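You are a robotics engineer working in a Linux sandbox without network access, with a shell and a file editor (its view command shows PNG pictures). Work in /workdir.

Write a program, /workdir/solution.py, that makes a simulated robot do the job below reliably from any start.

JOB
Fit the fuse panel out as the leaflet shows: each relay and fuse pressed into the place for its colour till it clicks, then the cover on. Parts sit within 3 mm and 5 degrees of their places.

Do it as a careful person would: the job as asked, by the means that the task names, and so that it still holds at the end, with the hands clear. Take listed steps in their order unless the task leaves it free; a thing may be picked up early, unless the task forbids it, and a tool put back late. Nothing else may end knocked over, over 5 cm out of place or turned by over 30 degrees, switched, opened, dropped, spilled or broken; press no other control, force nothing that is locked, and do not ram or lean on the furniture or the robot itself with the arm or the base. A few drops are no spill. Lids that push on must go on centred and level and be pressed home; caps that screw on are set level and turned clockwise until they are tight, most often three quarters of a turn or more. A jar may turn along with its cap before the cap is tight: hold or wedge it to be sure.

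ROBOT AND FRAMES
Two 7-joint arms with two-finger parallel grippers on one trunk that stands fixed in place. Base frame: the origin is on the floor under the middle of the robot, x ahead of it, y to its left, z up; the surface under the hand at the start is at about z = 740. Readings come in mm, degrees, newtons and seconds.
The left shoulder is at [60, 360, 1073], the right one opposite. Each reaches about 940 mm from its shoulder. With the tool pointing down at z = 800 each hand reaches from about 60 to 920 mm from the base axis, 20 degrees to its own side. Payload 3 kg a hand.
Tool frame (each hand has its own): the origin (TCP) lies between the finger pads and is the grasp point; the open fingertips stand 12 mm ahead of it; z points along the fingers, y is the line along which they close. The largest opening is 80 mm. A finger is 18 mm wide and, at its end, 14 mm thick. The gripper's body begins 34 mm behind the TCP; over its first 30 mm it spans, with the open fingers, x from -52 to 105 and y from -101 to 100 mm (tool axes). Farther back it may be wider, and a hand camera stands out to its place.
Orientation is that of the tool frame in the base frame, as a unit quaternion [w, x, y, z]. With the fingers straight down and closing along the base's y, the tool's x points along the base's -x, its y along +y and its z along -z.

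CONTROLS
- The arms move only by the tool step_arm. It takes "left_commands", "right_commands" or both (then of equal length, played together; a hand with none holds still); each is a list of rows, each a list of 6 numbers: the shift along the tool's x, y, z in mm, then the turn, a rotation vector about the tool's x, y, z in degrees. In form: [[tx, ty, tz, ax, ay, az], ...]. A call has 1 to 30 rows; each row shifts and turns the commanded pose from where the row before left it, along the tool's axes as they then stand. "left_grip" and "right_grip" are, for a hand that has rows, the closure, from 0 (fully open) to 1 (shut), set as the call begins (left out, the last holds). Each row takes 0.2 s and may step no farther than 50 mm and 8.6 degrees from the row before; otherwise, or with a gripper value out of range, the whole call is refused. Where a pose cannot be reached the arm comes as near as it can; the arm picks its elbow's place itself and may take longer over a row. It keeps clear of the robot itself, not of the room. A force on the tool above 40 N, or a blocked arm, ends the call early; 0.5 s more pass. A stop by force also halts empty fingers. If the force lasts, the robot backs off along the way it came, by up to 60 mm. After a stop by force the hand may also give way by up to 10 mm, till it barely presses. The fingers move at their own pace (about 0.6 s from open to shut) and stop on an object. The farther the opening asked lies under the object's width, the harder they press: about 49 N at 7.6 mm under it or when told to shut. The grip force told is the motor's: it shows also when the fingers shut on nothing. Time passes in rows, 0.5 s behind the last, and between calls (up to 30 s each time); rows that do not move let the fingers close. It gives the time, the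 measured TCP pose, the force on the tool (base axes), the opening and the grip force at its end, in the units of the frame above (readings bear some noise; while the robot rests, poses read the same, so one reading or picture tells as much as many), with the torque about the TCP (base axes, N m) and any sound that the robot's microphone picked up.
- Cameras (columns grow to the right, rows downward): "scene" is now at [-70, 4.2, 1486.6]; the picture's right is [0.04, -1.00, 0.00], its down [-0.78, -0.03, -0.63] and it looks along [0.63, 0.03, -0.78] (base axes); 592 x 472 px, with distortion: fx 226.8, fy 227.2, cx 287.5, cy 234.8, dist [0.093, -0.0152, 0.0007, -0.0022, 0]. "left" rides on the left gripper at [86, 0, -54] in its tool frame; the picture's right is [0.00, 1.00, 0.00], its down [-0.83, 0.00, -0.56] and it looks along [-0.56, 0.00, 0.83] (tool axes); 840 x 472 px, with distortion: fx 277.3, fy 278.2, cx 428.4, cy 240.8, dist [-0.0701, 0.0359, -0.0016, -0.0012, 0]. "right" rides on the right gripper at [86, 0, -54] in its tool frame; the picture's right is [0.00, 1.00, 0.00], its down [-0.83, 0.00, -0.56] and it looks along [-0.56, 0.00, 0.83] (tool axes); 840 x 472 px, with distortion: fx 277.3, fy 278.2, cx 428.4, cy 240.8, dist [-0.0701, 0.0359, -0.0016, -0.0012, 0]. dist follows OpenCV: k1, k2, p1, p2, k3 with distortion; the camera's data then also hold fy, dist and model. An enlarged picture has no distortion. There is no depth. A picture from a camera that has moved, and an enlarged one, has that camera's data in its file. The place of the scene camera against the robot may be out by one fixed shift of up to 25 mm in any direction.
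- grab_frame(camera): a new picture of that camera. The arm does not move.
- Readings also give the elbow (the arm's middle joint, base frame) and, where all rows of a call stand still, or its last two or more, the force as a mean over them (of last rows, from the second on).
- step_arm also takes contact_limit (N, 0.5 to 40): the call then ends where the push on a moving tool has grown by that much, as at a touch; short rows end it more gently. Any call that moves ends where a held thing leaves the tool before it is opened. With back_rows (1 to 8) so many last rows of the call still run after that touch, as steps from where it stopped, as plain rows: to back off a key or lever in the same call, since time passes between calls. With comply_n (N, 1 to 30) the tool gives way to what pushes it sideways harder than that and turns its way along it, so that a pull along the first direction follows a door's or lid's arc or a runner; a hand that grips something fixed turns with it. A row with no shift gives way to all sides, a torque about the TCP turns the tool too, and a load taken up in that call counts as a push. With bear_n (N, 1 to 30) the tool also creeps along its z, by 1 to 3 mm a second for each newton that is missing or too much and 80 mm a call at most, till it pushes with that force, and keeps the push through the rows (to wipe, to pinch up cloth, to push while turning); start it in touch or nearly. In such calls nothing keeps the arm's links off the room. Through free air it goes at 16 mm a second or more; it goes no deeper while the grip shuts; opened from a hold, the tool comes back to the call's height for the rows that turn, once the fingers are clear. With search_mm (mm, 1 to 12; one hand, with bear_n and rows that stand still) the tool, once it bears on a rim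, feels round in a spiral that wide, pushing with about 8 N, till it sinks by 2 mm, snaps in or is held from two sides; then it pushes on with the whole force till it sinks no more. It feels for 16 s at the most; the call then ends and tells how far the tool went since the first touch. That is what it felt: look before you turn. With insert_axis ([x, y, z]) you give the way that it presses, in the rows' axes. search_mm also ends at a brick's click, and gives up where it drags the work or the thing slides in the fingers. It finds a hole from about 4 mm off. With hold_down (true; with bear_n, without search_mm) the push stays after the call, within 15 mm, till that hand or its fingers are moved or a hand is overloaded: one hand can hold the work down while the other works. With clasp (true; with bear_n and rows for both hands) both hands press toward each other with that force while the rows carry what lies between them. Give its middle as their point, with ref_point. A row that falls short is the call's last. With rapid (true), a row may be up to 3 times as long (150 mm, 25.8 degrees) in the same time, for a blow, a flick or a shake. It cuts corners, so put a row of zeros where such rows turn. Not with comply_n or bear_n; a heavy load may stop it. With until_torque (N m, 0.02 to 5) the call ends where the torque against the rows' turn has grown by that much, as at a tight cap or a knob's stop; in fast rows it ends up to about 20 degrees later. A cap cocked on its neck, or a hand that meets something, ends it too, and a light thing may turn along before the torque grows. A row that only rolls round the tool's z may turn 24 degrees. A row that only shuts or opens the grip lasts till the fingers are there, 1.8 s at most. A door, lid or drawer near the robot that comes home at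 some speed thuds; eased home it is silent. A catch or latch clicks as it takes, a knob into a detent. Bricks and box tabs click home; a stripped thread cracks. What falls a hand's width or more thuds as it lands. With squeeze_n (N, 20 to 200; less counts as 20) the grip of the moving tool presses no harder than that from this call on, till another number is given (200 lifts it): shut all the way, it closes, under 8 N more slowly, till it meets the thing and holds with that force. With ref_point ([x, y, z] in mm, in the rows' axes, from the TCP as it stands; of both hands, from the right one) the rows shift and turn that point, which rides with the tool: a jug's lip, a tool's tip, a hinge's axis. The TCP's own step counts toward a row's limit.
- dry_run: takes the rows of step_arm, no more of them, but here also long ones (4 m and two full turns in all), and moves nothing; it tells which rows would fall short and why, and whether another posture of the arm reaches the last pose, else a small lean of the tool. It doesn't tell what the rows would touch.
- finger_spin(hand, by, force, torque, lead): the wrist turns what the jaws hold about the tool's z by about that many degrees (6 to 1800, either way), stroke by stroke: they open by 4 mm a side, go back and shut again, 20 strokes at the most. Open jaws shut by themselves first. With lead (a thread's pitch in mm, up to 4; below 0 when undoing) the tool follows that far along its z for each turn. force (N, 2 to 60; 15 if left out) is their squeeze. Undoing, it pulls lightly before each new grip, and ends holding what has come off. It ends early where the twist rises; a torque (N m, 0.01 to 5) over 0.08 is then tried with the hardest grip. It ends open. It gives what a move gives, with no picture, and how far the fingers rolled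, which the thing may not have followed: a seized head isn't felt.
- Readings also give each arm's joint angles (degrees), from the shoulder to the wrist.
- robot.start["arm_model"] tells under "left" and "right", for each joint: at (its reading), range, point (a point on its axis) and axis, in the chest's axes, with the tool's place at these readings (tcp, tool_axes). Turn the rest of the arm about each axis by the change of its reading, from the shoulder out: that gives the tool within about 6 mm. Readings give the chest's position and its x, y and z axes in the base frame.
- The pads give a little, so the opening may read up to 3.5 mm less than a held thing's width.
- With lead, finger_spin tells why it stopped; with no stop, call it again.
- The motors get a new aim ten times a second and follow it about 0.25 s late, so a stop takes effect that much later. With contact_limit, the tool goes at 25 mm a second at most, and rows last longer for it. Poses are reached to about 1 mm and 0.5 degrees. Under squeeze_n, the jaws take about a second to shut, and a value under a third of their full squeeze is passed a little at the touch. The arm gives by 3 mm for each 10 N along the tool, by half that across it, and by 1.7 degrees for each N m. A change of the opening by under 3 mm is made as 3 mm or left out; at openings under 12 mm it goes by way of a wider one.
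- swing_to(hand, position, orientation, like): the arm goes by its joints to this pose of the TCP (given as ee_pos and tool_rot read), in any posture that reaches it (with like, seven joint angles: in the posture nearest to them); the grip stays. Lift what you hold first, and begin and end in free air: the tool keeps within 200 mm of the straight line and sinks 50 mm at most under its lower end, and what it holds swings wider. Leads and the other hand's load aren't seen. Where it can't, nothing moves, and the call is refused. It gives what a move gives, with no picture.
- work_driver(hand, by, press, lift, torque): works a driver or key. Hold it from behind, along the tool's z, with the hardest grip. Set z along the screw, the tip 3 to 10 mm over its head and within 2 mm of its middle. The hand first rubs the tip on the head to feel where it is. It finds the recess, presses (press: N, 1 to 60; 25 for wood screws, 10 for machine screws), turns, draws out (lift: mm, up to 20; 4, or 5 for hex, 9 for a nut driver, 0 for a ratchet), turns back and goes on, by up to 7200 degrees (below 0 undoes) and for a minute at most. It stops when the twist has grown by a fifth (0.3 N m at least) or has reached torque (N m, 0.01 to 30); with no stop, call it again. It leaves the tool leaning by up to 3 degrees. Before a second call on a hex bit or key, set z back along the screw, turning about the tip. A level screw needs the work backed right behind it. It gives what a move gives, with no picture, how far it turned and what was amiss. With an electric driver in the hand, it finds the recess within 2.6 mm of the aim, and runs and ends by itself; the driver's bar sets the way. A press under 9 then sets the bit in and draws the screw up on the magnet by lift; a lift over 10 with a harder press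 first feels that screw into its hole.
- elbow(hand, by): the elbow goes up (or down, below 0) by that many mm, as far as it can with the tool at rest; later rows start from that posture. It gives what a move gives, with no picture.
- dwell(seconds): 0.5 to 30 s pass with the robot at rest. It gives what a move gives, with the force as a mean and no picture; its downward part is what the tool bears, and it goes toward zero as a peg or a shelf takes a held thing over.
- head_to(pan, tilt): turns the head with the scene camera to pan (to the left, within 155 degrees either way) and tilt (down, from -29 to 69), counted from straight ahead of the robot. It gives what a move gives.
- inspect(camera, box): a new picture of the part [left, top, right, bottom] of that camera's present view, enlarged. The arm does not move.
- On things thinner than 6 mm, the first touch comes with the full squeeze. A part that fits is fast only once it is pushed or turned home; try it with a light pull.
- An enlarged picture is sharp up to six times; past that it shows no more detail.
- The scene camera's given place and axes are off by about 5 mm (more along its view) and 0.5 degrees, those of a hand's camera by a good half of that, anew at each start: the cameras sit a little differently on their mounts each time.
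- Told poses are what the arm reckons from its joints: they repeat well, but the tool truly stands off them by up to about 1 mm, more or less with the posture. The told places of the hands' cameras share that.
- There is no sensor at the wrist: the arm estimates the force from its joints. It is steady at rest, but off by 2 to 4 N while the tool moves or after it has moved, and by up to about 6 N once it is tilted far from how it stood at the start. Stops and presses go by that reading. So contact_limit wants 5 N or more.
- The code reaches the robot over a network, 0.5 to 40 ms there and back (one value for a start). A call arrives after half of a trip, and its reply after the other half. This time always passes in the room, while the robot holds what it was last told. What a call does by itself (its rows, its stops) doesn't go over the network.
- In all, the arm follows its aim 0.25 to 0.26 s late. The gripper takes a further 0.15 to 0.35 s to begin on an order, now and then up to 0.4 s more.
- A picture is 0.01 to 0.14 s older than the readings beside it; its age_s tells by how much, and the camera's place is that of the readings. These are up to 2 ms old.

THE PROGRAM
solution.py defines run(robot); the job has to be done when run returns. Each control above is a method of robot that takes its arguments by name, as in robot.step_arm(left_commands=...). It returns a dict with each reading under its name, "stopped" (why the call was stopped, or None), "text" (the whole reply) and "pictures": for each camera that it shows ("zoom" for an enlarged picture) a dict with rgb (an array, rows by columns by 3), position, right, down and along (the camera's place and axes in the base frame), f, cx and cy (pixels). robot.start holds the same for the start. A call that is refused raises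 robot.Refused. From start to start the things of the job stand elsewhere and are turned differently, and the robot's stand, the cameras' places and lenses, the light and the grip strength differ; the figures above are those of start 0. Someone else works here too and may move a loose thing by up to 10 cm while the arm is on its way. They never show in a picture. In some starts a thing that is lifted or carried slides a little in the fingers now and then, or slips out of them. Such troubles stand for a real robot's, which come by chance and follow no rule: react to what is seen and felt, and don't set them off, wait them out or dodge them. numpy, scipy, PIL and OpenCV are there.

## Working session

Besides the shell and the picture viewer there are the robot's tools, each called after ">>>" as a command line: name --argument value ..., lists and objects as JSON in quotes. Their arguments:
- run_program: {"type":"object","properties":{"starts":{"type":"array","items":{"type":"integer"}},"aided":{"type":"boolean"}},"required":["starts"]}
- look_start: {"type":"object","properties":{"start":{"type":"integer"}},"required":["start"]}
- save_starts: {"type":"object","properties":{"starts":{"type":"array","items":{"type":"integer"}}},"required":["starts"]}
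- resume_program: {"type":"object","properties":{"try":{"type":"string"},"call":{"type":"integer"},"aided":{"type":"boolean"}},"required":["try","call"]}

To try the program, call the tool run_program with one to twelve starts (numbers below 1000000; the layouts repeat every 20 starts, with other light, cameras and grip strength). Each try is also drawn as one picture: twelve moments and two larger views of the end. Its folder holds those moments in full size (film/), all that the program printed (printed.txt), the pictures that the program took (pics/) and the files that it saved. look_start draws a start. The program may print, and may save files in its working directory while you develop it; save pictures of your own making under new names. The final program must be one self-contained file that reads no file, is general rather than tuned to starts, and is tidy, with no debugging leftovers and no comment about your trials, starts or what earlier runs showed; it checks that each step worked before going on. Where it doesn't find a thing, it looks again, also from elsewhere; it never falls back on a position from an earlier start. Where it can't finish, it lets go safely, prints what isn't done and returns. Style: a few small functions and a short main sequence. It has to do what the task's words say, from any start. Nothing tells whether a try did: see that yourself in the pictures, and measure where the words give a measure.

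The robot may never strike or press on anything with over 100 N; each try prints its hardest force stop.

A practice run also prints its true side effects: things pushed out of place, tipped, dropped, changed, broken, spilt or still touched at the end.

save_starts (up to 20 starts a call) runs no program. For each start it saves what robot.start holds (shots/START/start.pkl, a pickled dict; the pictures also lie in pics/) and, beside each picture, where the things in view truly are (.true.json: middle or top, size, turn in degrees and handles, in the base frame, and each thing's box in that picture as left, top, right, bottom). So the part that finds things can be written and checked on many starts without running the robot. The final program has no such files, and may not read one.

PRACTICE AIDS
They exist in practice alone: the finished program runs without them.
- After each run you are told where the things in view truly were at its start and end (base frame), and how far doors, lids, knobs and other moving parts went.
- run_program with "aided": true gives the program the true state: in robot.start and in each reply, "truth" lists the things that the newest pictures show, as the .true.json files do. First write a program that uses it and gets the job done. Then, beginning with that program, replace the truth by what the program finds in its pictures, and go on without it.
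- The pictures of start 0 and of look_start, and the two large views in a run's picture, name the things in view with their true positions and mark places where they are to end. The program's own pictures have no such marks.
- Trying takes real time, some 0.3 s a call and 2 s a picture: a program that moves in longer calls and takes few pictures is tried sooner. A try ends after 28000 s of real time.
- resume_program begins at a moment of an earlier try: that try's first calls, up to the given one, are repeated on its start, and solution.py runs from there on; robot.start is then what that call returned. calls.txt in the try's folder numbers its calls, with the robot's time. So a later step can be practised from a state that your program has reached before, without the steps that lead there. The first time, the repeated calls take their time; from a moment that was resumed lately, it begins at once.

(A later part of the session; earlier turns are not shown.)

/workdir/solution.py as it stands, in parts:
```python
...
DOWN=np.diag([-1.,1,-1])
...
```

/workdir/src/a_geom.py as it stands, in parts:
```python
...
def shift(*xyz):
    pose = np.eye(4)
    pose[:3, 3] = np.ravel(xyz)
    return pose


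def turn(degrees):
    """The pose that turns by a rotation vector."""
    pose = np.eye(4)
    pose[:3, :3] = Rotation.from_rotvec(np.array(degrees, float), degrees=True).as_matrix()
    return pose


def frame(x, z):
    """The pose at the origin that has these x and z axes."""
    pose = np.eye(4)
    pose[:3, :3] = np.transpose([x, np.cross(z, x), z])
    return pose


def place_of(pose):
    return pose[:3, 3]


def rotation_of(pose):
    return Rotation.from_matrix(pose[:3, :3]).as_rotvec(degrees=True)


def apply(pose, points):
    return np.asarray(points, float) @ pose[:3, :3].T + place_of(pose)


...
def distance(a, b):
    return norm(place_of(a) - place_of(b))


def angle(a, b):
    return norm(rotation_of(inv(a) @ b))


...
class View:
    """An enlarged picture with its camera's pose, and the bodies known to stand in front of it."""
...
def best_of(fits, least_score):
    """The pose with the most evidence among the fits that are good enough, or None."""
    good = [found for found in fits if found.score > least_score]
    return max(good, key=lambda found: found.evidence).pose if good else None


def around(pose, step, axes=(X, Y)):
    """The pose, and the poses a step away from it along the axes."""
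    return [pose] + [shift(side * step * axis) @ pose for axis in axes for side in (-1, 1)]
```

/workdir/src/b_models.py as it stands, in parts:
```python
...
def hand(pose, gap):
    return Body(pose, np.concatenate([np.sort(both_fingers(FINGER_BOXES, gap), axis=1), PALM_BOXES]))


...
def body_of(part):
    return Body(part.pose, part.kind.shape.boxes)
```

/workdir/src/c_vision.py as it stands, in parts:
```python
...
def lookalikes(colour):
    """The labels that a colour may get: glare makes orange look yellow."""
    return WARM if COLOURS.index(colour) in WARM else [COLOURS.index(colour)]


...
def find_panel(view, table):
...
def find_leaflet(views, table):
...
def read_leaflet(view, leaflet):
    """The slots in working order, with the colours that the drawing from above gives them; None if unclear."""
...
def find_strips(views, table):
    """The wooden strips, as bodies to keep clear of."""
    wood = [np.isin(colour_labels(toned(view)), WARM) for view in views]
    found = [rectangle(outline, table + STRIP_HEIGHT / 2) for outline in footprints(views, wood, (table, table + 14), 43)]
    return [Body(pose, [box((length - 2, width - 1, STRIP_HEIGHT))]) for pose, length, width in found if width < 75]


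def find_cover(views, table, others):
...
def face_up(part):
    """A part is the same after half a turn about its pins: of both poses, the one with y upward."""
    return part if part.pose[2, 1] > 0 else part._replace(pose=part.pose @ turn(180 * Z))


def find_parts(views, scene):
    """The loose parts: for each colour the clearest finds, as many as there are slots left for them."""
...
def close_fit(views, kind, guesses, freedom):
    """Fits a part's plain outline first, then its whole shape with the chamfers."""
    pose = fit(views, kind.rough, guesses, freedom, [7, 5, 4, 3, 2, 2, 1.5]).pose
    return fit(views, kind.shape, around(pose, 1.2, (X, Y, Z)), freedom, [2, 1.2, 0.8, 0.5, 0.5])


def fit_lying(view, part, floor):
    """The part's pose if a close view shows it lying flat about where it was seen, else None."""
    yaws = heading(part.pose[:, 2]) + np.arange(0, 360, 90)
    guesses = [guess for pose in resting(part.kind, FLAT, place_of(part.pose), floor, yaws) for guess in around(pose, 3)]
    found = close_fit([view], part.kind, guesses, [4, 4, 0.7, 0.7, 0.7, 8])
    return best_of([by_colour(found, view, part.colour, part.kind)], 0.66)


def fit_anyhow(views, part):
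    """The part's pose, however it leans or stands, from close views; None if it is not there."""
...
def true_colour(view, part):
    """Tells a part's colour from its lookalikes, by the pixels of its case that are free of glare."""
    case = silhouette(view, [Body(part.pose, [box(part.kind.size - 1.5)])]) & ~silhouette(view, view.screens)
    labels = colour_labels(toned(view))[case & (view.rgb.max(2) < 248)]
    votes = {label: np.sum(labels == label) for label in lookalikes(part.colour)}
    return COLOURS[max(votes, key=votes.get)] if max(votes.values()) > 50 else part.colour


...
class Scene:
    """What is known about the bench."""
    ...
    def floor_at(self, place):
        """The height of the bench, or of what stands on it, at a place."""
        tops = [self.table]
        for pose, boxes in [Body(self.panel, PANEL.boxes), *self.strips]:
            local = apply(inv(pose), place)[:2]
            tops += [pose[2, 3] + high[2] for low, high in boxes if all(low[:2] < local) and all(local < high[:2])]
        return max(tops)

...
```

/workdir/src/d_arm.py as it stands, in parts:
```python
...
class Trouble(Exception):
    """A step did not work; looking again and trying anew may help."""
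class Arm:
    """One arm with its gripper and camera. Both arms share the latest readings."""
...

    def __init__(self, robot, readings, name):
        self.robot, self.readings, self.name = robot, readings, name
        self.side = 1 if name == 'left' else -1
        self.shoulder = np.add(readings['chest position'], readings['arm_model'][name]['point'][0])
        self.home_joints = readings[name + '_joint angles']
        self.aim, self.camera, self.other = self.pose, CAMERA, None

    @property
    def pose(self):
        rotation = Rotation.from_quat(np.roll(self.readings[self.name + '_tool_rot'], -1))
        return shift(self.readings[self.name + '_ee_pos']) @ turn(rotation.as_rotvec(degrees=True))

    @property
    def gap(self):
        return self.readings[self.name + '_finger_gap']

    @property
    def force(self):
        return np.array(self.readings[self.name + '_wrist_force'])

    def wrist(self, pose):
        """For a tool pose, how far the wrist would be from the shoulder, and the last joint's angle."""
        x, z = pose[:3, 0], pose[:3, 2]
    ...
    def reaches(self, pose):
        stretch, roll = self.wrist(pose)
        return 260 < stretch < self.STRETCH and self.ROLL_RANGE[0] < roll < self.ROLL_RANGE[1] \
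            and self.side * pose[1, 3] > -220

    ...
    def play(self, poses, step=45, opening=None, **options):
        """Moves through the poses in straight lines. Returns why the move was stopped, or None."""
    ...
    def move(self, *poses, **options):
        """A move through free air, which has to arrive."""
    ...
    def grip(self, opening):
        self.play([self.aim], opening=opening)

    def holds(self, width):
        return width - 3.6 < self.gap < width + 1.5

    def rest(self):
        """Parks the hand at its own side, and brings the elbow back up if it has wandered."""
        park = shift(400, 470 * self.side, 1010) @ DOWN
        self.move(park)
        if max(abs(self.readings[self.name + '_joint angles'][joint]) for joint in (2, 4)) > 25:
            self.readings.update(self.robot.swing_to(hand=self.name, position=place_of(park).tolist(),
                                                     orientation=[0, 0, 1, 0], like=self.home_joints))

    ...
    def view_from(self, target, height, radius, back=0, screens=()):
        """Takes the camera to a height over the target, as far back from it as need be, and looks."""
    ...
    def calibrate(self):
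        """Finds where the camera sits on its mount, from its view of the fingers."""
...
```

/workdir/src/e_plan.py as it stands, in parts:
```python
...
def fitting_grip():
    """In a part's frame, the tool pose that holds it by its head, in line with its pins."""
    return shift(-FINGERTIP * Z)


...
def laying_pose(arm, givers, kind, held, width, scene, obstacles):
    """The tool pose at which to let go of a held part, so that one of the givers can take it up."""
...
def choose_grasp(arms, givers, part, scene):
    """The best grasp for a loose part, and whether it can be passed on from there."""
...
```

```bash
cd /workdir && cat > src/f_job.py <<'EOF'


# ---------------------------------------------------------------- looking round

def locate_panel(arms):
    """Finds the panel from afar and then measures it from close by."""
    for x, y in ((650, 50), (650, -50), (500, 250), (500, -250), (800, 200), (800, -200)):
        arm = arms[y < 0]
        panel = find_panel(arm.view_from(np.array([x, y, 740]), 400, 210), 740)
        if panel is not None:
            view = arm.view_from(place_of(panel), 210, 75)
            panel = best_of([fit([view], PANEL, around(panel, 3), [5, 5, 8, 0, 0, 2], [5, 3, 2, 1, 1, 0.7])], 0.7)
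        arm.rest()
        if panel is not None:
            return panel
    raise Trouble('the panel was not found')


def survey(arms, scene, attempt=0):
    """Looks over the whole bench, from other places at each attempt, and notes where things are."""
    views, (back, aside) = [], ((0, 0), (120, -70), (50, 60), (180, -120))[attempt % 4]
    seated = [body_of(part) for part in scene.seated.values()]
    for arm in arms:
        for ahead in (-180, 130):
            target = np.array([scene.panel[0, 3] + ahead, scene.panel[1, 3] + arm.side * (260 + aside), scene.table])
            views.append(arm.view_from(target, 400, 205, back if ahead > 0 else back // 3, seated))
        arm.rest()
    leaflet = find_leaflet(views, scene.table)
    scene.leaflet = scene.leaflet if leaflet is None else leaflet
    if scene.leaflet is None:
        raise Trouble('the leaflet was not found')
    for view in views:
        view.screens.append(Body(scene.leaflet, LEAFLET.boxes))
    scene.slots = scene.slots or read_slots(arms, scene, attempt)
    scene.strips = find_strips(views, scene.table)
    scene.cover, scene.loose = None, []
    scene.cover = find_cover(views, scene.table, scene.obstacles())
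    scene.loose = find_parts(views, scene)


def read_slots(arms, scene, attempt):
    drawing = apply(scene.leaflet, DRAWING_MIDDLE)
    arm = arms[int(drawing[1] < 0)]
    slots = read_leaflet(arm.view_from(drawing, 230 + 25 * (attempt % 4), 65, back=200), scene.leaflet)
    arm.rest()
    if slots is None:
        raise Trouble('the leaflet could not be read')
    return slots


# ---------------------------------------------------------------- handling the parts

def route(scene, start, goal=None):
    """The poses on a way over the bench: up, back from the leaflet, across, forward and down."""
    def way_out(pose):
        raised = shift(max(scene.table + 150 - pose[2, 3], 0) * Z) @ pose
        return [raised, shift(min(scene.panel[0, 3] - pose[0, 3], 0) * X) @ raised]

    poses = [start] + way_out(start) + ([] if goal is None else way_out(goal)[::-1] + [goal])
    return [pose for before, pose in zip(poses, poses[1:]) if not np.allclose(before, pose)] or poses[-1:]


def travel(arm, scene, goal, **options):
    arm.move(*route(scene, arm.aim, goal), **options)


def withdraw(arm, scene):
    if arm.aim[2, 3] < scene.table + 150 or arm.aim[0, 3] > scene.panel[0, 3]:
        arm.move(*route(scene, arm.aim))
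    arm.rest()


def look_closely(arm, scene, part):
    """Measures a loose part from where the hand hovers, and from one side too unless it lies flat."""
    views = [arm.view(place_of(part.pose), 42)]
    pose = fit_lying(views[0], part, scene.floor_at(place_of(part.pose)))
    if pose is None:
        aside = arm.aim[:3, 1] * (-1 if arm.aim[0, 1] > 0 else 1)
        arm.move(shift(60 * aside + 20 * Z) @ arm.aim)
        views.append(arm.view(place_of(part.pose), 42))
        pose = fit_anyhow(views, part)
    if pose is None:
        raise Trouble(f'the {part.colour} {part.kind.name} is not where it was')
    seen = face_up(part._replace(pose=pose))
    seen = seen._replace(colour=true_colour(views[0], seen))
    scene.loose = [other for other in scene.loose if other is not part] + [seen]
    return seen


def take(grasp, step=20):
    """Goes down to a grasp, closes the fingers and checks that they hold the right width."""
    arm = grasp.arm
    arm.move(grasp.pose @ shift(-22 * Z), opening=grasp.opening, step=step)
    if arm.play([grasp.pose], step=5, contact_limit=12) and distance(arm.pose, grasp.pose) > 2.5:
        raise Trouble('the fingers met something on the way down')
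    arm.grip(0)
    if not arm.holds(grasp.width):
        raise Trouble(f'the fingers closed on {arm.gap} mm instead of {grasp.width:.0f} mm')


def lay_down(arm, pose, opening, scene):
    travel(arm, scene, shift(15 * Z) @ pose, step=35)
    arm.play([pose], step=4, contact_limit=8)
    arm.grip(opening)
    arm.move(arm.aim @ shift(-40 * Z))


def pick_up(arms, givers, scene, colour):
    """Takes up a part of this colour, ready to pass on; one that lies badly is first laid somewhere better.

    Returns the arm and the part's pose in its tool frame.
    """
    checked = None
    for _ in range(10):
        alike = [part for part in scene.loose if lookalikes(part.colour) == lookalikes(colour)]
        if not alike:
            break
        part = next((part for part in [checked, *alike] if part and part.colour == colour), alike[0])
        grasp, ready = choose_grasp(arms, givers, part, scene)
        arm, hover = grasp.arm, grasp.pose @ shift(-75 * Z)
        if not arm.other.parked:
            withdraw(arm.other, scene)
        if distance(arm.aim, hover) > 15 or angle(arm.aim, hover) > 15:
            travel(arm, scene, hover, opening=grasp.opening)
            checked = None
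        if part is not checked:
            checked = look_closely(arm, scene, part)
            continue
        if part.colour != colour:
            break
        held, obstacles = inv(grasp.pose) @ part.pose, scene.obstacles(but=part)
        target = None if ready else laying_pose(arm, givers, part.kind, held, grasp.width, scene, obstacles)
        take(grasp)
        scene.loose = [other for other in scene.loose if other is not part]
        arm.move(arm.aim @ shift(-30 * Z), step=15)
        if ready:
            return arm, held
        lay_down(arm, target[0], grasp.width + 12, scene)
        checked = None
        scene.loose.insert(0, part._replace(pose=target[1]))
    raise Trouble(f'no {colour} part could be taken up')


def held_pose(arm, view, kind, expected):
    """A held part's pose in the tool frame. It may have slid or turned between the pads."""
    tool, reach = arm.pose, 5
    view.eye, view.axes = place_of(arm.camera), arm.camera[:3, :3].T
    view.screens = [Body(np.eye(4), hand(np.eye(4), arm.gap + 1).boxes[:6])]
    guesses = around(expected, 3, (X, Z))
    found = close_fit([view], kind, guesses, [4, 0.5, 4, 0.5, 3, 0.5])
    print('  held', (inv(expected) @ found.pose)[:3, 3].round(2), rotation_of(inv(expected) @ found.pose).round(1), round(found.score, 2))
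    return found.pose


def hand_over(giver, held, kind, scene):
    """Passes the held part to the other hand. Returns its pose in that hand's tool frame."""
    taker = giver.other
    meeting = shift(430, 0, scene.table + 150) @ turn(45 * giver.side * X) @ DOWN @ turn(90 * (1 - giver.side) * Z)
    travel(giver, scene, meeting @ inv(held), step=35)
    held = held_pose(giver, giver.view(apply(giver.pose, place_of(held)), 28), kind, held)
    pose = giver.pose @ held @ turn(90 * (1 - giver.side) * Z) @ fitting_grip()
    opening = kind.size[1] + (13 if kind is FUSE else 9)
    taker.move(pose @ shift(-70 * Z), opening=opening)
    take(Grasp(0, taker, pose, kind.size[1], opening))
    giver.grip(kind.size[0] + 14)
    giver.move(giver.aim @ shift(-60 * Z))
    giver.rest()
    return inv(fitting_grip())


def insert(arm, held, slot, scene):
    kind, seat = slot.kind, scene.seat(slot).pose
    rise = kind.tip - kind.size[2] / 2 + SOCKET_DEPTH
    travel(arm, scene, shift((rise + 8) * Z) @ seat @ inv(held), step=35)
    target = apply(arm.pose @ held, 8 * Z)
    seated = [body_of(part) for part in scene.seated.values()]
    picture = arm.picture(target, 45)
    held = held_pose(arm, View(picture, arm.camera), kind, held)
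    view = View(picture, arm.pose @ arm.camera, [hand(arm.pose, arm.gap)._replace(boxes=hand(arm.pose, arm.gap).boxes[:6]), Body(arm.pose @ held, kind.shape.boxes), *seated])
    found = fit([view], PANEL, around(scene.panel, 2), [3, 3, 3, 0.3, 0.3, 0.7], [4, 3, 2, 1, 0.7, 0.5])
    print('  panel', (place_of(found.pose) - place_of(scene.panel)).round(2), rotation_of(found.pose).round(2), round(found.score, 2))
    goal = found.pose @ inv(scene.panel) @ seat @ inv(held)
    goal = arm.aim @ inv(arm.pose) @ goal
    arm.move(shift((rise + 2) * Z) @ goal)
    arm.play([shift(-3 * Z) @ goal], step=3, contact_limit=7)
    print('  left to go', (place_of(arm.pose) - place_of(goal)).round(2))
    arm.play([shift(-20 * Z) @ goal], step=1.5, contact_limit=30)
    print('  left to go', (place_of(arm.pose) - place_of(goal)).round(2))
    arm.play([arm.aim, arm.aim])
    arm.grip(kind.size[1] + 4)
    arm.move(shift(40 * Z) @ arm.aim)
    arm.view(place_of(seat), 40)


def run(robot):
    readings = dict(robot.start)
    arms = [Arm(robot, readings, name) for name in ('left', 'right')]
    arms[0].other, arms[1].other = arms[::-1]
    for arm in arms:
        arm.rest()
        arm.calibrate()
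    scene = Scene(locate_panel(arms))
    survey(arms, scene)
    for number, slot in enumerate(scene.slots):
        if number not in (0, 1, 4, 5): continue
        givers = [arm for arm in arms if arm.other.reaches(scene.seat(slot).pose @ fitting_grip())]
        giver, held = pick_up(arms, givers, scene, slot.colour)
        held = hand_over(giver, held, slot.kind, scene)
        insert(giver.other, held, slot, scene)
        scene.seated[number] = scene.seat(slot)
        withdraw(giver.other, scene)
EOF
python - <<'EOF'
s=open('/workdir/src/d_arm.py').read()
s=s.replace('''    def rest(self):
        """Parks the hand at its own side, and brings the elbow back up if it has wandered."""
        park = shift(400, 470 * self.side, 1010) @ DOWN
        self.move(park)
''','''    @property
    def parked(self):
        return distance(self.pose, self.park) < 5

    def rest(self):
        """Parks the hand at its own side, and brings the elbow back up if it has wandered."""
        self.move(self.park)
''').replace("position=place_of(park)","position=place_of(self.park)").replace("        self.home_joints =","        self.park = shift(400, 470 * self.side, 1010) @ DOWN\n        self.home_joints =")
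open('/workdir/src/d_arm.py','w').write(s)
EOF
cat > z_dev.txt <<'EOF'


# ================= DEV ONLY
import pickle as _pk, traceback as _tb, time as _time
np.set_printoptions(precision=2, suppress=True, linewidth=200)
_LOG = open('log.txt', 'w')
def _log(*a): print(*a, file=_LOG); _LOG.flush()
_print = print
def print(*a, **k):
    _print(*a, **k)
    if 'file' not in k: _print('##', *a, file=_LOG)
class _Robot:
    def __init__(s, r): s._r, s.n, s.start, s.Refused, s.last, s.pics = r, 0, r.start, r.Refused, r.start, {}
    def __getattr__(s, name):
        def call(**k):
            r = getattr(s._r, name)(**k); s.n += 1
            h = 'left' if 'left_commands' in k or k.get('hand') == 'left' or k.get('camera') == 'left' else 'right'
            opts = {a: (len(b) if a.endswith('commands') else round(b, 2) if isinstance(b, float) else b) for a, b in k.items() if a not in ('like', 'orientation')}
            if h + '_ee_pos' in r:
                s.last = r
                ex = [l for l in r['text'].split('\n') if l and not l.startswith(('left', 'right', 'chest', 'head', 'clock', 'truth'))]
                _log(s.n, 't%.0f' % r['clock'], name[:5], *[f'{a.replace("_commands","")}={b}' for a, b in opts.items()], '->', r[h + '_ee_pos'], 'F', r[h + '_wrist_force'], 'gap', r[h + '_finger_gap'], 'q', np.round(r[h + '_joint angles']).astype(int).tolist(), r['stopped'] or '', ex or '')
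            else:
                _log(s.n, name, opts, r['text'][:300] if name == 'dry_run' else '')
            return r
        return call
_VIEWS = []
def _wrap(name, show):
    f = globals()[name]
    def g(*a, **k):
        t = _time.process_time(); r = f(*a, **k); _log('   >', name, show(r, *a), '%.1fs' % (_time.process_time() - t)); return r
    globals()[name] = g
_wrap('best_of', lambda r, fits, least: [(round(f.score, 2), round(f.evidence)) for f in fits] + [None if r is None else place_of(r)])
_wrap('choose_grasp', lambda r, *a: (r[0].arm.name, round(r[0].cost, 1), r[0].width, r[0].opening, place_of(r[0].pose), r[1]))
_wrap('find_parts', lambda r, *a: ' '.join('%s%s' % (p.colour, place_of(p.pose).round()) for p in r))
_wrap('calibrated_camera', lambda r, *a: None if r is None else (place_of(r), rotation_of(inv(CAMERA) @ r)))
_picture = Arm.picture
def _pic(self, target, radius):
    p = _picture(self, target, radius)
    _VIEWS.append(dict(n=self.robot.n, hand=self.name, tool=self.pose, camera=self.camera, gap=self.gap, f=p['f'], cx=p['cx'], cy=p['cy'], target=target))
    return p
Arm.picture = _pic
_run = run
def run(robot):
    try: _run(_Robot(robot))
    except Exception: print(_tb.format_exc())
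    _pk.dump(_VIEWS, open('views.pkl', 'wb'))
EOF
cat > build <<'EOF'
#!/bin/bash
cd /workdir; cat src/*.py > solution.py; [ "$1" = dev ] && cat z_dev.txt >> solution.py; python -m py_compile solution.py && wc -l solution.py
EOF
chmod +x build; ./build dev
```

```text
1116 solution.py
```

>>> run_program --starts '[0]'

```text
start 0: the program ran to its end; ended at 268 s after 166 calls; force stops 0; side effects: none; picture: runs/009_start0/film.png
truly, at the start (base frame, mm): fuse panel cover middle [759.0, -443.0, 768.0], turned 110.0 degrees; green blade fuse middle [605.0, 437.0, 744.0], turned 82.0 degrees; red blade fuse middle [690.0, 359.0, 744.0], turned 98.0 degrees; yellow blade fuse middle [717.0, 124.0, 744.0], turned -47.0 degrees; blue blade fuse middle [415.0, 58.0, 744.0], turned 68.0 degrees; yellow blade fuse middle [652.0, 212.0, 744.0], turned -32.0 degrees; orange blade fuse middle [373.0, 132.0, 744.0], turned 0.0 degrees; green blade fuse middle [655.0, 123.0, 744.0], turned -20.0 degrees; white plug-in relay middle [626.0, -230.0, 751.0], turned -137.0 degrees; purple plug-in relay middle [722.0, -223.0, 751.0], turned 46.0 degrees; purple plug-in relay middle [734.0, -35.0, 751.0], turned -8.0 degrees; teal plug-in relay middle [461.0, -69.0, 751.0], turned -120.0 degrees; relay strip middle [535.0, -335.0, 749.0], turned -90.0 degrees; fuse strip middle [565.0, 255.0, 749.0], turned -90.0 degrees; leaflet middle [889.0, -38.0, 873.0], turned -90.0 degrees
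truly, at the end (base frame, mm): fuse panel cover middle [759.0, -443.0, 768.0], turned 110.0 degrees; green blade fuse middle [605.0, 437.0, 744.0], turned 82.0 degrees; red blade fuse middle [554.0, 8.0, 779.0], turned 90.0 degrees; yellow blade fuse middle [717.0, 124.0, 744.0], turned -47.0 degrees; blue blade fuse middle [415.0, 58.0, 744.0], turned 68.0 degrees; yellow blade fuse middle [652.0, 212.0, 744.0], turned -32.0 degrees; orange blade fuse middle [373.0, 132.0, 744.0], turned 0.0 degrees; green blade fuse middle [554.0, 37.0, 779.0], turned 90.0 degrees; white plug-in relay middle [605.0, 25.0, 782.0], turned -90.0 degrees; purple plug-in relay middle [605.0, -25.0, 782.0], turned -90.0 degrees; purple plug-in relay middle [734.0, -35.0, 751.0], turned -8.0 degrees; teal plug-in relay middle [461.0, -69.0, 751.0], turned -120.0 degrees; relay strip middle [535.0, -335.0, 749.0], turned -90.0 degrees; fuse strip middle [565.0, 255.0, 749.0], turned -90.0 degrees
  held [-0.08 -0.14 -0.15] [-0.2  0.4 -0.3] 0.75
  held [ 2.18 -0.04 -1.99] [-0.  -0.2 -0.1] 0.82
  panel [ 0.03 -0.2  -0.22] [-0.09  0.04 -0.07] 0.98
  left to go [ 0.02  0.08 10.36]
  left to go [0.12 0.48 5.56]
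  held [ 0.03 -0.5   0.79] [-0.5 -0.2 -0.1] 0.67
  held [ 1.27 -0.11 -1.07] [ 0.2 -0.4  0.1] 0.72
  panel [ 0.09 -0.11 -0.35] [-0.09 -0.02 -0.16] 0.99
  left to go [0.37 0.12 9.29]
  left to go [ 0.87 -0.28  4.89]
  held [ 0.14 -1.01 -0.38] [-0.3  0.3  0.1] 0.65
  held [ 0.24 -0.18 -0.67] [0.4 0.3 0.1] 0.55
  panel [ 0.84  0.16 -0.67] [ 0.02  0.   -0.19] 0.86
  left to go [ 0.63  0.37 10.03]
  left to go [1.13 0.17 5.63]
  held [ 0.15 -1.07  0.54] [-0.6  0.1  0. ] 0.65
  held [-0.28 -0.2  -1.79] [ 0.3 -0.2  0.2] 0.55
  panel [ 0.44  0.06 -1.11] [ 0.06  0.09 -0.14] 0.86
  left to go [ 1.12 -0.17  8.92]
  left to go [ 1.02 -0.07  5.32]
```

```bash
cd /workdir && ls && wc -l src/*
```

```text
S.py
__pycache__
build
cal.pkl
calib2.py
calib3.py
calib_cover.py
calib_panel.py
calib_part.py
calib_part2.py
calib_part3.py
col.py
dev.py
finger.pkl
lib0.py
mont.py
old
pics
runs
shots
solution.py
src
start0
t_big.py
t_col.py
t_parts.py
t_plan.py
t_show.py
v
z_dev.txt
  254 src/a_geom.py
   71 src/b_models.py
  281 src/c_vision.py
  133 src/d_arm.py
  119 src/e_plan.py
  211 src/f_job.py
 1069 total
```

```bash
cd /workdir && cat src/a_geom.py src/b_models.py
```

```text
"""Fits out a fuse panel as its leaflet shows, and puts the cover on.

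One hand takes each part off the bench and passes it to the other, which then holds it by its head,
sights it onto its socket and presses it in. Things are located by fitting their edges to pictures
from the hand cameras. Poses are 4 x 4 matrices in the base frame; units are mm, degrees and newtons.
"""
import itertools
from collections import namedtuple

import cv2
import numpy as np
from numpy.linalg import inv, norm
from scipy.spatial.transform import Rotation

X, Y, Z = np.eye(3)


# ---------------------------------------------------------------- poses

def shift(*xyz):
    pose = np.eye(4)
    pose[:3, 3] = np.ravel(xyz)
    return pose


def turn(degrees):
    """The pose that turns by a rotation vector."""
    pose = np.eye(4)
    pose[:3, :3] = Rotation.from_rotvec(np.array(degrees, float), degrees=True).as_matrix()
    return pose


def frame(x, z):
    """The pose at the origin that has these x and z axes."""
    pose = np.eye(4)
    pose[:3, :3] = np.transpose([x, np.cross(z, x), z])
    return pose


def place_of(pose):
    return pose[:3, 3]


def rotation_of(pose):
    return Rotation.from_matrix(pose[:3, :3]).as_rotvec(degrees=True)


def apply(pose, points):
    return np.asarray(points, float) @ pose[:3, :3].T + place_of(pose)


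def nudge(pose, step):
    """The pose shifted by step[:3] and turned about its own origin by step[3:], in base axes."""
    return shift(place_of(pose) + step[:3]) @ turn(step[3:]) @ shift(-place_of(pose)) @ pose


def distance(a, b):
    return norm(place_of(a) - place_of(b))


def angle(a, b):
    return norm(rotation_of(inv(a) @ b))


def heading(vector):
    return np.degrees(np.arctan2(vector[1], vector[0]))


def wrapped(degrees):
    return (degrees + 180) % 360 - 180


# ---------------------------------------------------------------- boxes

Body = namedtuple('Body', 'pose boxes')


def box(size, centre=(0, 0, 0)):
    """A box as its lowest and highest corner."""
    return np.array(centre, float) + np.outer([-0.5, 0.5], size)


def corners(block):
    return np.array(list(itertools.product(*np.transpose(block))))


def box_edges(block):
    return [(a, b) for a, b in itertools.combinations(corners(block), 2) if np.count_nonzero(a != b) == 1]


def ring(size, centre):
    """The four edges of a level rectangle, anticlockwise from above."""
    points = centre + np.array([(-1, -1, 0), (1, -1, 0), (1, 1, 0), (-1, 1, 0)]) * np.r_[size[:2], 0] / 2
    return list(zip(points, np.roll(points, -1, axis=0)))


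def hidden(points, eye, bodies):
    """Which points the bodies hide from the eye."""
    result = np.zeros(len(points), bool)
    for pose, boxes in bodies:
        back, boxes = inv(pose), np.array(boxes)
        starts = apply(back, points)[:, None]
        rays = apply(back, eye) - starts + 1e-9
        low, high = (boxes[:, 0] + 0.15 - starts) / rays, (boxes[:, 1] - 0.15 - starts) / rays
        enter, leave = np.minimum(low, high).max(2), np.maximum(low, high).min(2)
        result |= ((leave > np.maximum(enter, 0)) & (enter < 1)).any(1)
    return result


def clearance(body, others):
    """The least gap between a body and the others, by separating axes; below zero where they overlap."""
    least, own = np.inf, np.array(body.boxes)
    for other in others:
        pose, boxes = inv(body.pose) @ other.pose, np.array(other.boxes)
        sides = pose[:3, :3].T
        axes = np.vstack([np.eye(3), sides, np.cross(np.eye(3)[:, None], sides).reshape(9, 3)])
        lengths = norm(axes, axis=1)
        axes = axes[lengths > 0.01] / lengths[lengths > 0.01, None]
        between = np.abs((apply(pose, boxes.mean(1)) - own.mean(1)[:, None]) @ axes.T)
        extents = np.diff(own, axis=1) @ np.abs(axes.T) + np.diff(boxes, axis=1)[:, 0] @ np.abs(sides @ axes.T)
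        least = min(least, (between - extents / 2).max(2).min())
    return least


# ---------------------------------------------------------------- fitting shapes to pictures

Fit = namedtuple('Fit', 'pose score evidence')


class Shape:
    """The straight edges of a thing, as points to look for in pictures, and the boxes that it fills.

    With lit_side, each edge runs so that its brighter side lies to the left in the picture.
    """

    def __init__(self, edges, boxes, spacing, lit_side=False):
        points, directions = [], []
        for a, b in np.array(edges, float):
            count = int(round(norm(b - a) / spacing))
            points += [a + (b - a) * (i + 1) / (count + 1) for i in range(count)]
            directions += [(b - a) / norm(b - a)] * count
        self.points, self.directions = np.array(points), np.array(directions)
        self.boxes, self.lit_side = np.array(boxes), lit_side


class View:
    """An enlarged picture with its camera's pose, and the bodies known to stand in front of it."""

    def __init__(self, picture, camera, screens=()):
        self.rgb = cv2.GaussianBlur(picture['rgb'].astype(np.float32), (0, 0), 0.9)
        self.eye, self.axes = place_of(camera), camera[:3, :3].T
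        self.f, self.centre = picture['f'], np.array([picture['cx'], picture['cy']])
        self.size = np.array(self.rgb.shape[1::-1])
        self.screens = list(screens)
        pixels = self.rgb[::4, ::4].reshape(-1, 3)
        self.grey = np.median(pixels[pixels.mean(1) > 0.6 * np.percentile(pixels.mean(1), 75)], axis=0)

    def project(self, points):
        local = (points - self.eye) @ self.axes.T
        return local[..., :2] / np.maximum(local[..., 2:], 1) * self.f + self.centre

    def at_height(self, pixels, z):
        rays = (np.asarray(pixels, float) - self.centre) / self.f @ self.axes[:2] + self.axes[2]
        return self.eye + rays * (z - self.eye[2]) / np.minimum(rays[..., 2:], -1e-3)

    def scale(self, point):
        """Pixels per mm at a point."""
        return self.f / max((point - self.eye) @ self.axes[2], 1)

    def shows(self, points, margin=3):
        pixels = self.project(points)
        inside = np.all((pixels > margin) & (pixels < self.size - margin), axis=1)
        return inside & ~hidden(points, self.eye, self.screens)

    def sample(self, pixels):
        return cv2.remap(self.rgb, pixels.astype(np.float32), None, cv2.INTER_LINEAR, borderMode=cv2.BORDER_REPLICATE)


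def find_edges(view, shape, pose, reach):
    """Looks across each visible edge of the shape, up to reach mm away, for the edge in the picture.

    Returns the shape's points, their normals in the picture, the pixel offsets and the edges' contrasts.
    """
    points = apply(pose, shape.points)
    seen = view.shows(points) & ~hidden(points, view.eye, [Body(pose, shape.boxes)])
    if not seen.any():
        return np.zeros((0, 3)), np.zeros((0, 2)), np.zeros(0), np.zeros(0)
    points = points[seen]
    pixels = view.project(points)
    along = view.project(points + shape.directions[seen] @ pose[:3, :3].T) - pixels
    along /= norm(along, axis=1, keepdims=True) + 1e-9
    normals = along[:, ::-1] * [1, -1]
    half = int(np.clip(reach * view.scale(place_of(pose)), 2, 50))
    steps = np.arange(-half - 2, half + 3)
    lines = pixels[:, None] + steps[:, None] * normals[:, None]
    profile = sum(view.sample(lines + side * along[:, None]) for side in (-1.5, 0, 1.5)) / 3
    change = profile[:, 2:] - profile[:, :-2]
    contrast = np.maximum(change.mean(2), 0) if shape.lit_side else np.sqrt((change ** 2).mean(2))
    inner = contrast[:, 1:-1]
    peaks = inner * (inner >= contrast[:, :-2]) * (inner >= contrast[:, 2:])
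    best = np.argmax(np.sqrt(peaks) * np.exp(-(steps[2:-2] / half) ** 2 / 1.5), axis=1)
    before, peak, after = (contrast[np.arange(len(best)), best + i] for i in range(3))
    offsets = best - half + np.clip((before - after) / (2 * (before - 2 * peak + after) - 1e-6), -0.5, 0.5)
    return points, normals, offsets, peaks[np.arange(len(best)), best]


def fit_step(views, shape, pose, guess, freedom, reach):
    """Moves the pose toward the edges within reach; returns it with how well each edge point agrees."""
    slopes, misses, weights = [], [], []
    for view in views:
        points, normals, offsets, contrast = find_edges(view, shape, pose, reach)
        levers = np.radians(points - place_of(pose))
        moves = [axis + 0 * levers for axis in np.eye(3)] + [np.cross(axis, levers) for axis in np.eye(3)]
        slopes.append(((view.project(points + moves) - view.project(points)) * normals).sum(2).T)
        misses.append(offsets)
        weights.append(np.clip(contrast / 8 - 0.4, 0, 1))
    slopes, misses, weights = np.vstack(slopes) * freedom, np.concatenate(misses), np.concatenate(weights)
    if len(misses) < 12:
        return pose, np.zeros(1)
    tolerance = max(0.35 * reach * views[0].scale(place_of(pose)), 0.8)
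    drift = np.r_[place_of(pose) - place_of(guess), rotation_of(pose @ inv(guess))] / freedom
    step = np.zeros(6)
    for _ in range(5):
        trust = weights / (1 + ((misses - slopes @ step) / tolerance) ** 2) ** 2
        weighted = slopes.T * trust / (3 * tolerance ** 2)
        step = np.linalg.solve(weighted @ slopes + np.eye(6), weighted @ misses - drift)
    return nudge(pose, step * freedom), weights * np.exp(-((misses - slopes @ step) / (1.5 * tolerance)) ** 2)


def fit(views, shape, guesses, freedom, reaches):
    """Finds the pose near one of the guesses at which a shape's edges lie on those in the views.

    freedom tells how far a guess may be off along x, y, z (mm) and about them (degrees). The search
    narrows through the reaches, dropping the worst guesses on the way.
    """
    tries, freedom = [(guess, None, guess) for guess in guesses], np.maximum(freedom, 1e-3)
    for count, reach in enumerate(reaches):
        tries = [(*fit_step(views, shape, pose, guess, freedom, reach), guess) for pose, _, guess in tries]
        tries.sort(key=lambda attempt: -attempt[1].mean() * attempt[1].sum())
        if count > 0:
            tries = tries[:max(6, len(tries) * 2 // 3)]
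    pose, agreement, _ = tries[0]
    return Fit(pose, agreement.mean(), agreement.mean() * agreement.sum())


def best_of(fits, least_score):
    """The pose with the most evidence among the fits that are good enough, or None."""
    good = [found for found in fits if found.score > least_score]
    return max(good, key=lambda found: found.evidence).pose if good else None


def around(pose, step, axes=(X, Y)):
    """The pose, and the poses a step away from it along the axes."""
    return [pose] + [shift(side * step * axis) @ pose for axis in axes for side in (-1, 1)]


# ---------------------------------------------------------------- the hands and the things of the job

DOWN = frame(-X, -Z)
CAMERA = shift(86, 0, -54) @ turn(-34.24 * Y) @ frame(Y, Z)
LENS_F, LENS_CENTRE, PICTURE_SIZE = 277.5, np.array([428.4, 240.8]), np.array([840, 472])
FINGER_EDGES = np.array([[(8.36, 9.56, 10.84), (8.56, 9.46, -5.1)], [(8.29, 8.08, -5.76), (-9.16, 8.07, -5.78)],
                         [(7.77, 9.33, 10.54), (4.7, 0.21, 12.76)], [(-9.75, 8.17, -5.1), (-10.43, 0.29, -4.54)]])
FINGER_BOXES = np.array([[(-9.5, 0, -6), (9.5, 15.5, 12.5)], [(-11, 4, -20), (11, 24, -6)],
                         [(-11, 12, -34), (11, 34, -20)]])
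PALM_BOXES = np.array([[(-24, -101, -110), (24, 101, -34)], [(-52, -20, -110), (-24, 20, -37)],
                       [(24, -24, -110), (105, 24, -37)], [(-60, -60, -260), (60, 60, -70)]])


def both_fingers(points, gap):
    """Edges or boxes of one finger, measured from its pad, for both fingers at this opening."""
    points = points + gap / 2 * Y
    return np.concatenate([points, points * [1, -1, 1]])


def hand(pose, gap):
    return Body(pose, np.concatenate([np.sort(both_fingers(FINGER_BOXES, gap), axis=1), PALM_BOXES]))


class Kind:
    """A kind of part. Its origin is the middle of its case; x is its width, y its thickness, z along its pins."""

    def __init__(self, name, size, pin, pin_places, rim, row, pitch, count):
        self.name, self.size = name, np.array(size)
        self.tip = size[2] / 2 + pin[2]
        case, ends = box(self.size - 2 * Z), self.size - 2 * (X + Y)
        pins = [box(pin, (x, y, self.tip - pin[2] / 2)) for x, y in pin_places]
        pin_edges = [edge for block in pins for edge in box_edges(block)]
        chamfers = ring(ends, size[2] / 2 * Z) + ring(ends, -size[2] / 2 * Z)
        self.rough = Shape(box_edges(box(self.size - 0.6)) + pin_edges, [box(self.size - 0.6)] + pins, 3.5)
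        self.shape = Shape(box_edges(case) + chamfers + pin_edges, [case, box(ends)] + pins, 2)
        self.rim = rim
        self.sockets = [np.array([row, ((count - 1) / 2 - i) * pitch, 0]) for i in range(count)]


RELAY = Kind('relay', (28, 22, 26), (2.9, 0.8, 10.4), [(x, y) for x in (-7.5, 7.5) for y in (-4.1, 4.1)],
             rim=(35.25, 29.22), row=26, pitch=50, count=4)
FUSE = Kind('fuse', (29, 9, 22), (7.9, 0.8, 12), [(-8.1, 0), (8.1, 0)],
            rim=(36.35, 16.04), row=-24, pitch=29, count=7)

# The panel's origin is its middle, level with the sockets' rims; the relays' row lies toward its x.
PANEL_HEIGHT, SOCKET_DEPTH = 36, 6.6
PANEL = Shape([edge for kind in (RELAY, FUSE) for socket in kind.sockets for edge in ring(kind.rim, socket)],
              [box((115, 219, 22), -25 * Z), box((110, 214, 14), -7 * Z), box((98, 262, 4), -34 * Z)]
              + [box((10, 10, 4), (x, y, -30)) for x in (-40, 40) for y in (-121, 121)], 4, lit_side=True)
BENCH = np.array([(-370, -630), (340, 630)])

# The cover's origin is the middle of its handle, which runs along x.
COVER_HEIGHT, HANDLE, LID = 48, box((55, 13, 17)), box((220.5, 116.5, 39), -28.5 * Z)
COVER = Shape(box_edges(HANDLE) + ring(LID[1] - LID[0], -9 * Z), [HANDLE, LID], 4)
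STRIP_HEIGHT = 19

# The leaflet's origin is the middle of its lower edge; x runs up the page and y to the left.
LEAFLET_FOOT, LEAFLET_LEAN = 4.4, turn(-60 * Y)
LEAFLET = Shape(ring((297, 420), 148.5 * X), [box((302, 422, 12), (146, 0, -6))], 8, lit_side=True)
DRAWING_MIDDLE, DRAWING_SCALE = np.array([65, -125.6, 0]), 0.521

HUES = {'red': 2, 'orange': 28, 'yellow': 52, 'green': 137, 'teal': 183, 'blue': 222, 'purple': 268}

Part = namedtuple('Part', 'colour kind pose')
Slot = namedtuple('Slot', 'colour kind socket')


def body_of(part):
    return Body(part.pose, part.kind.shape.boxes)
```

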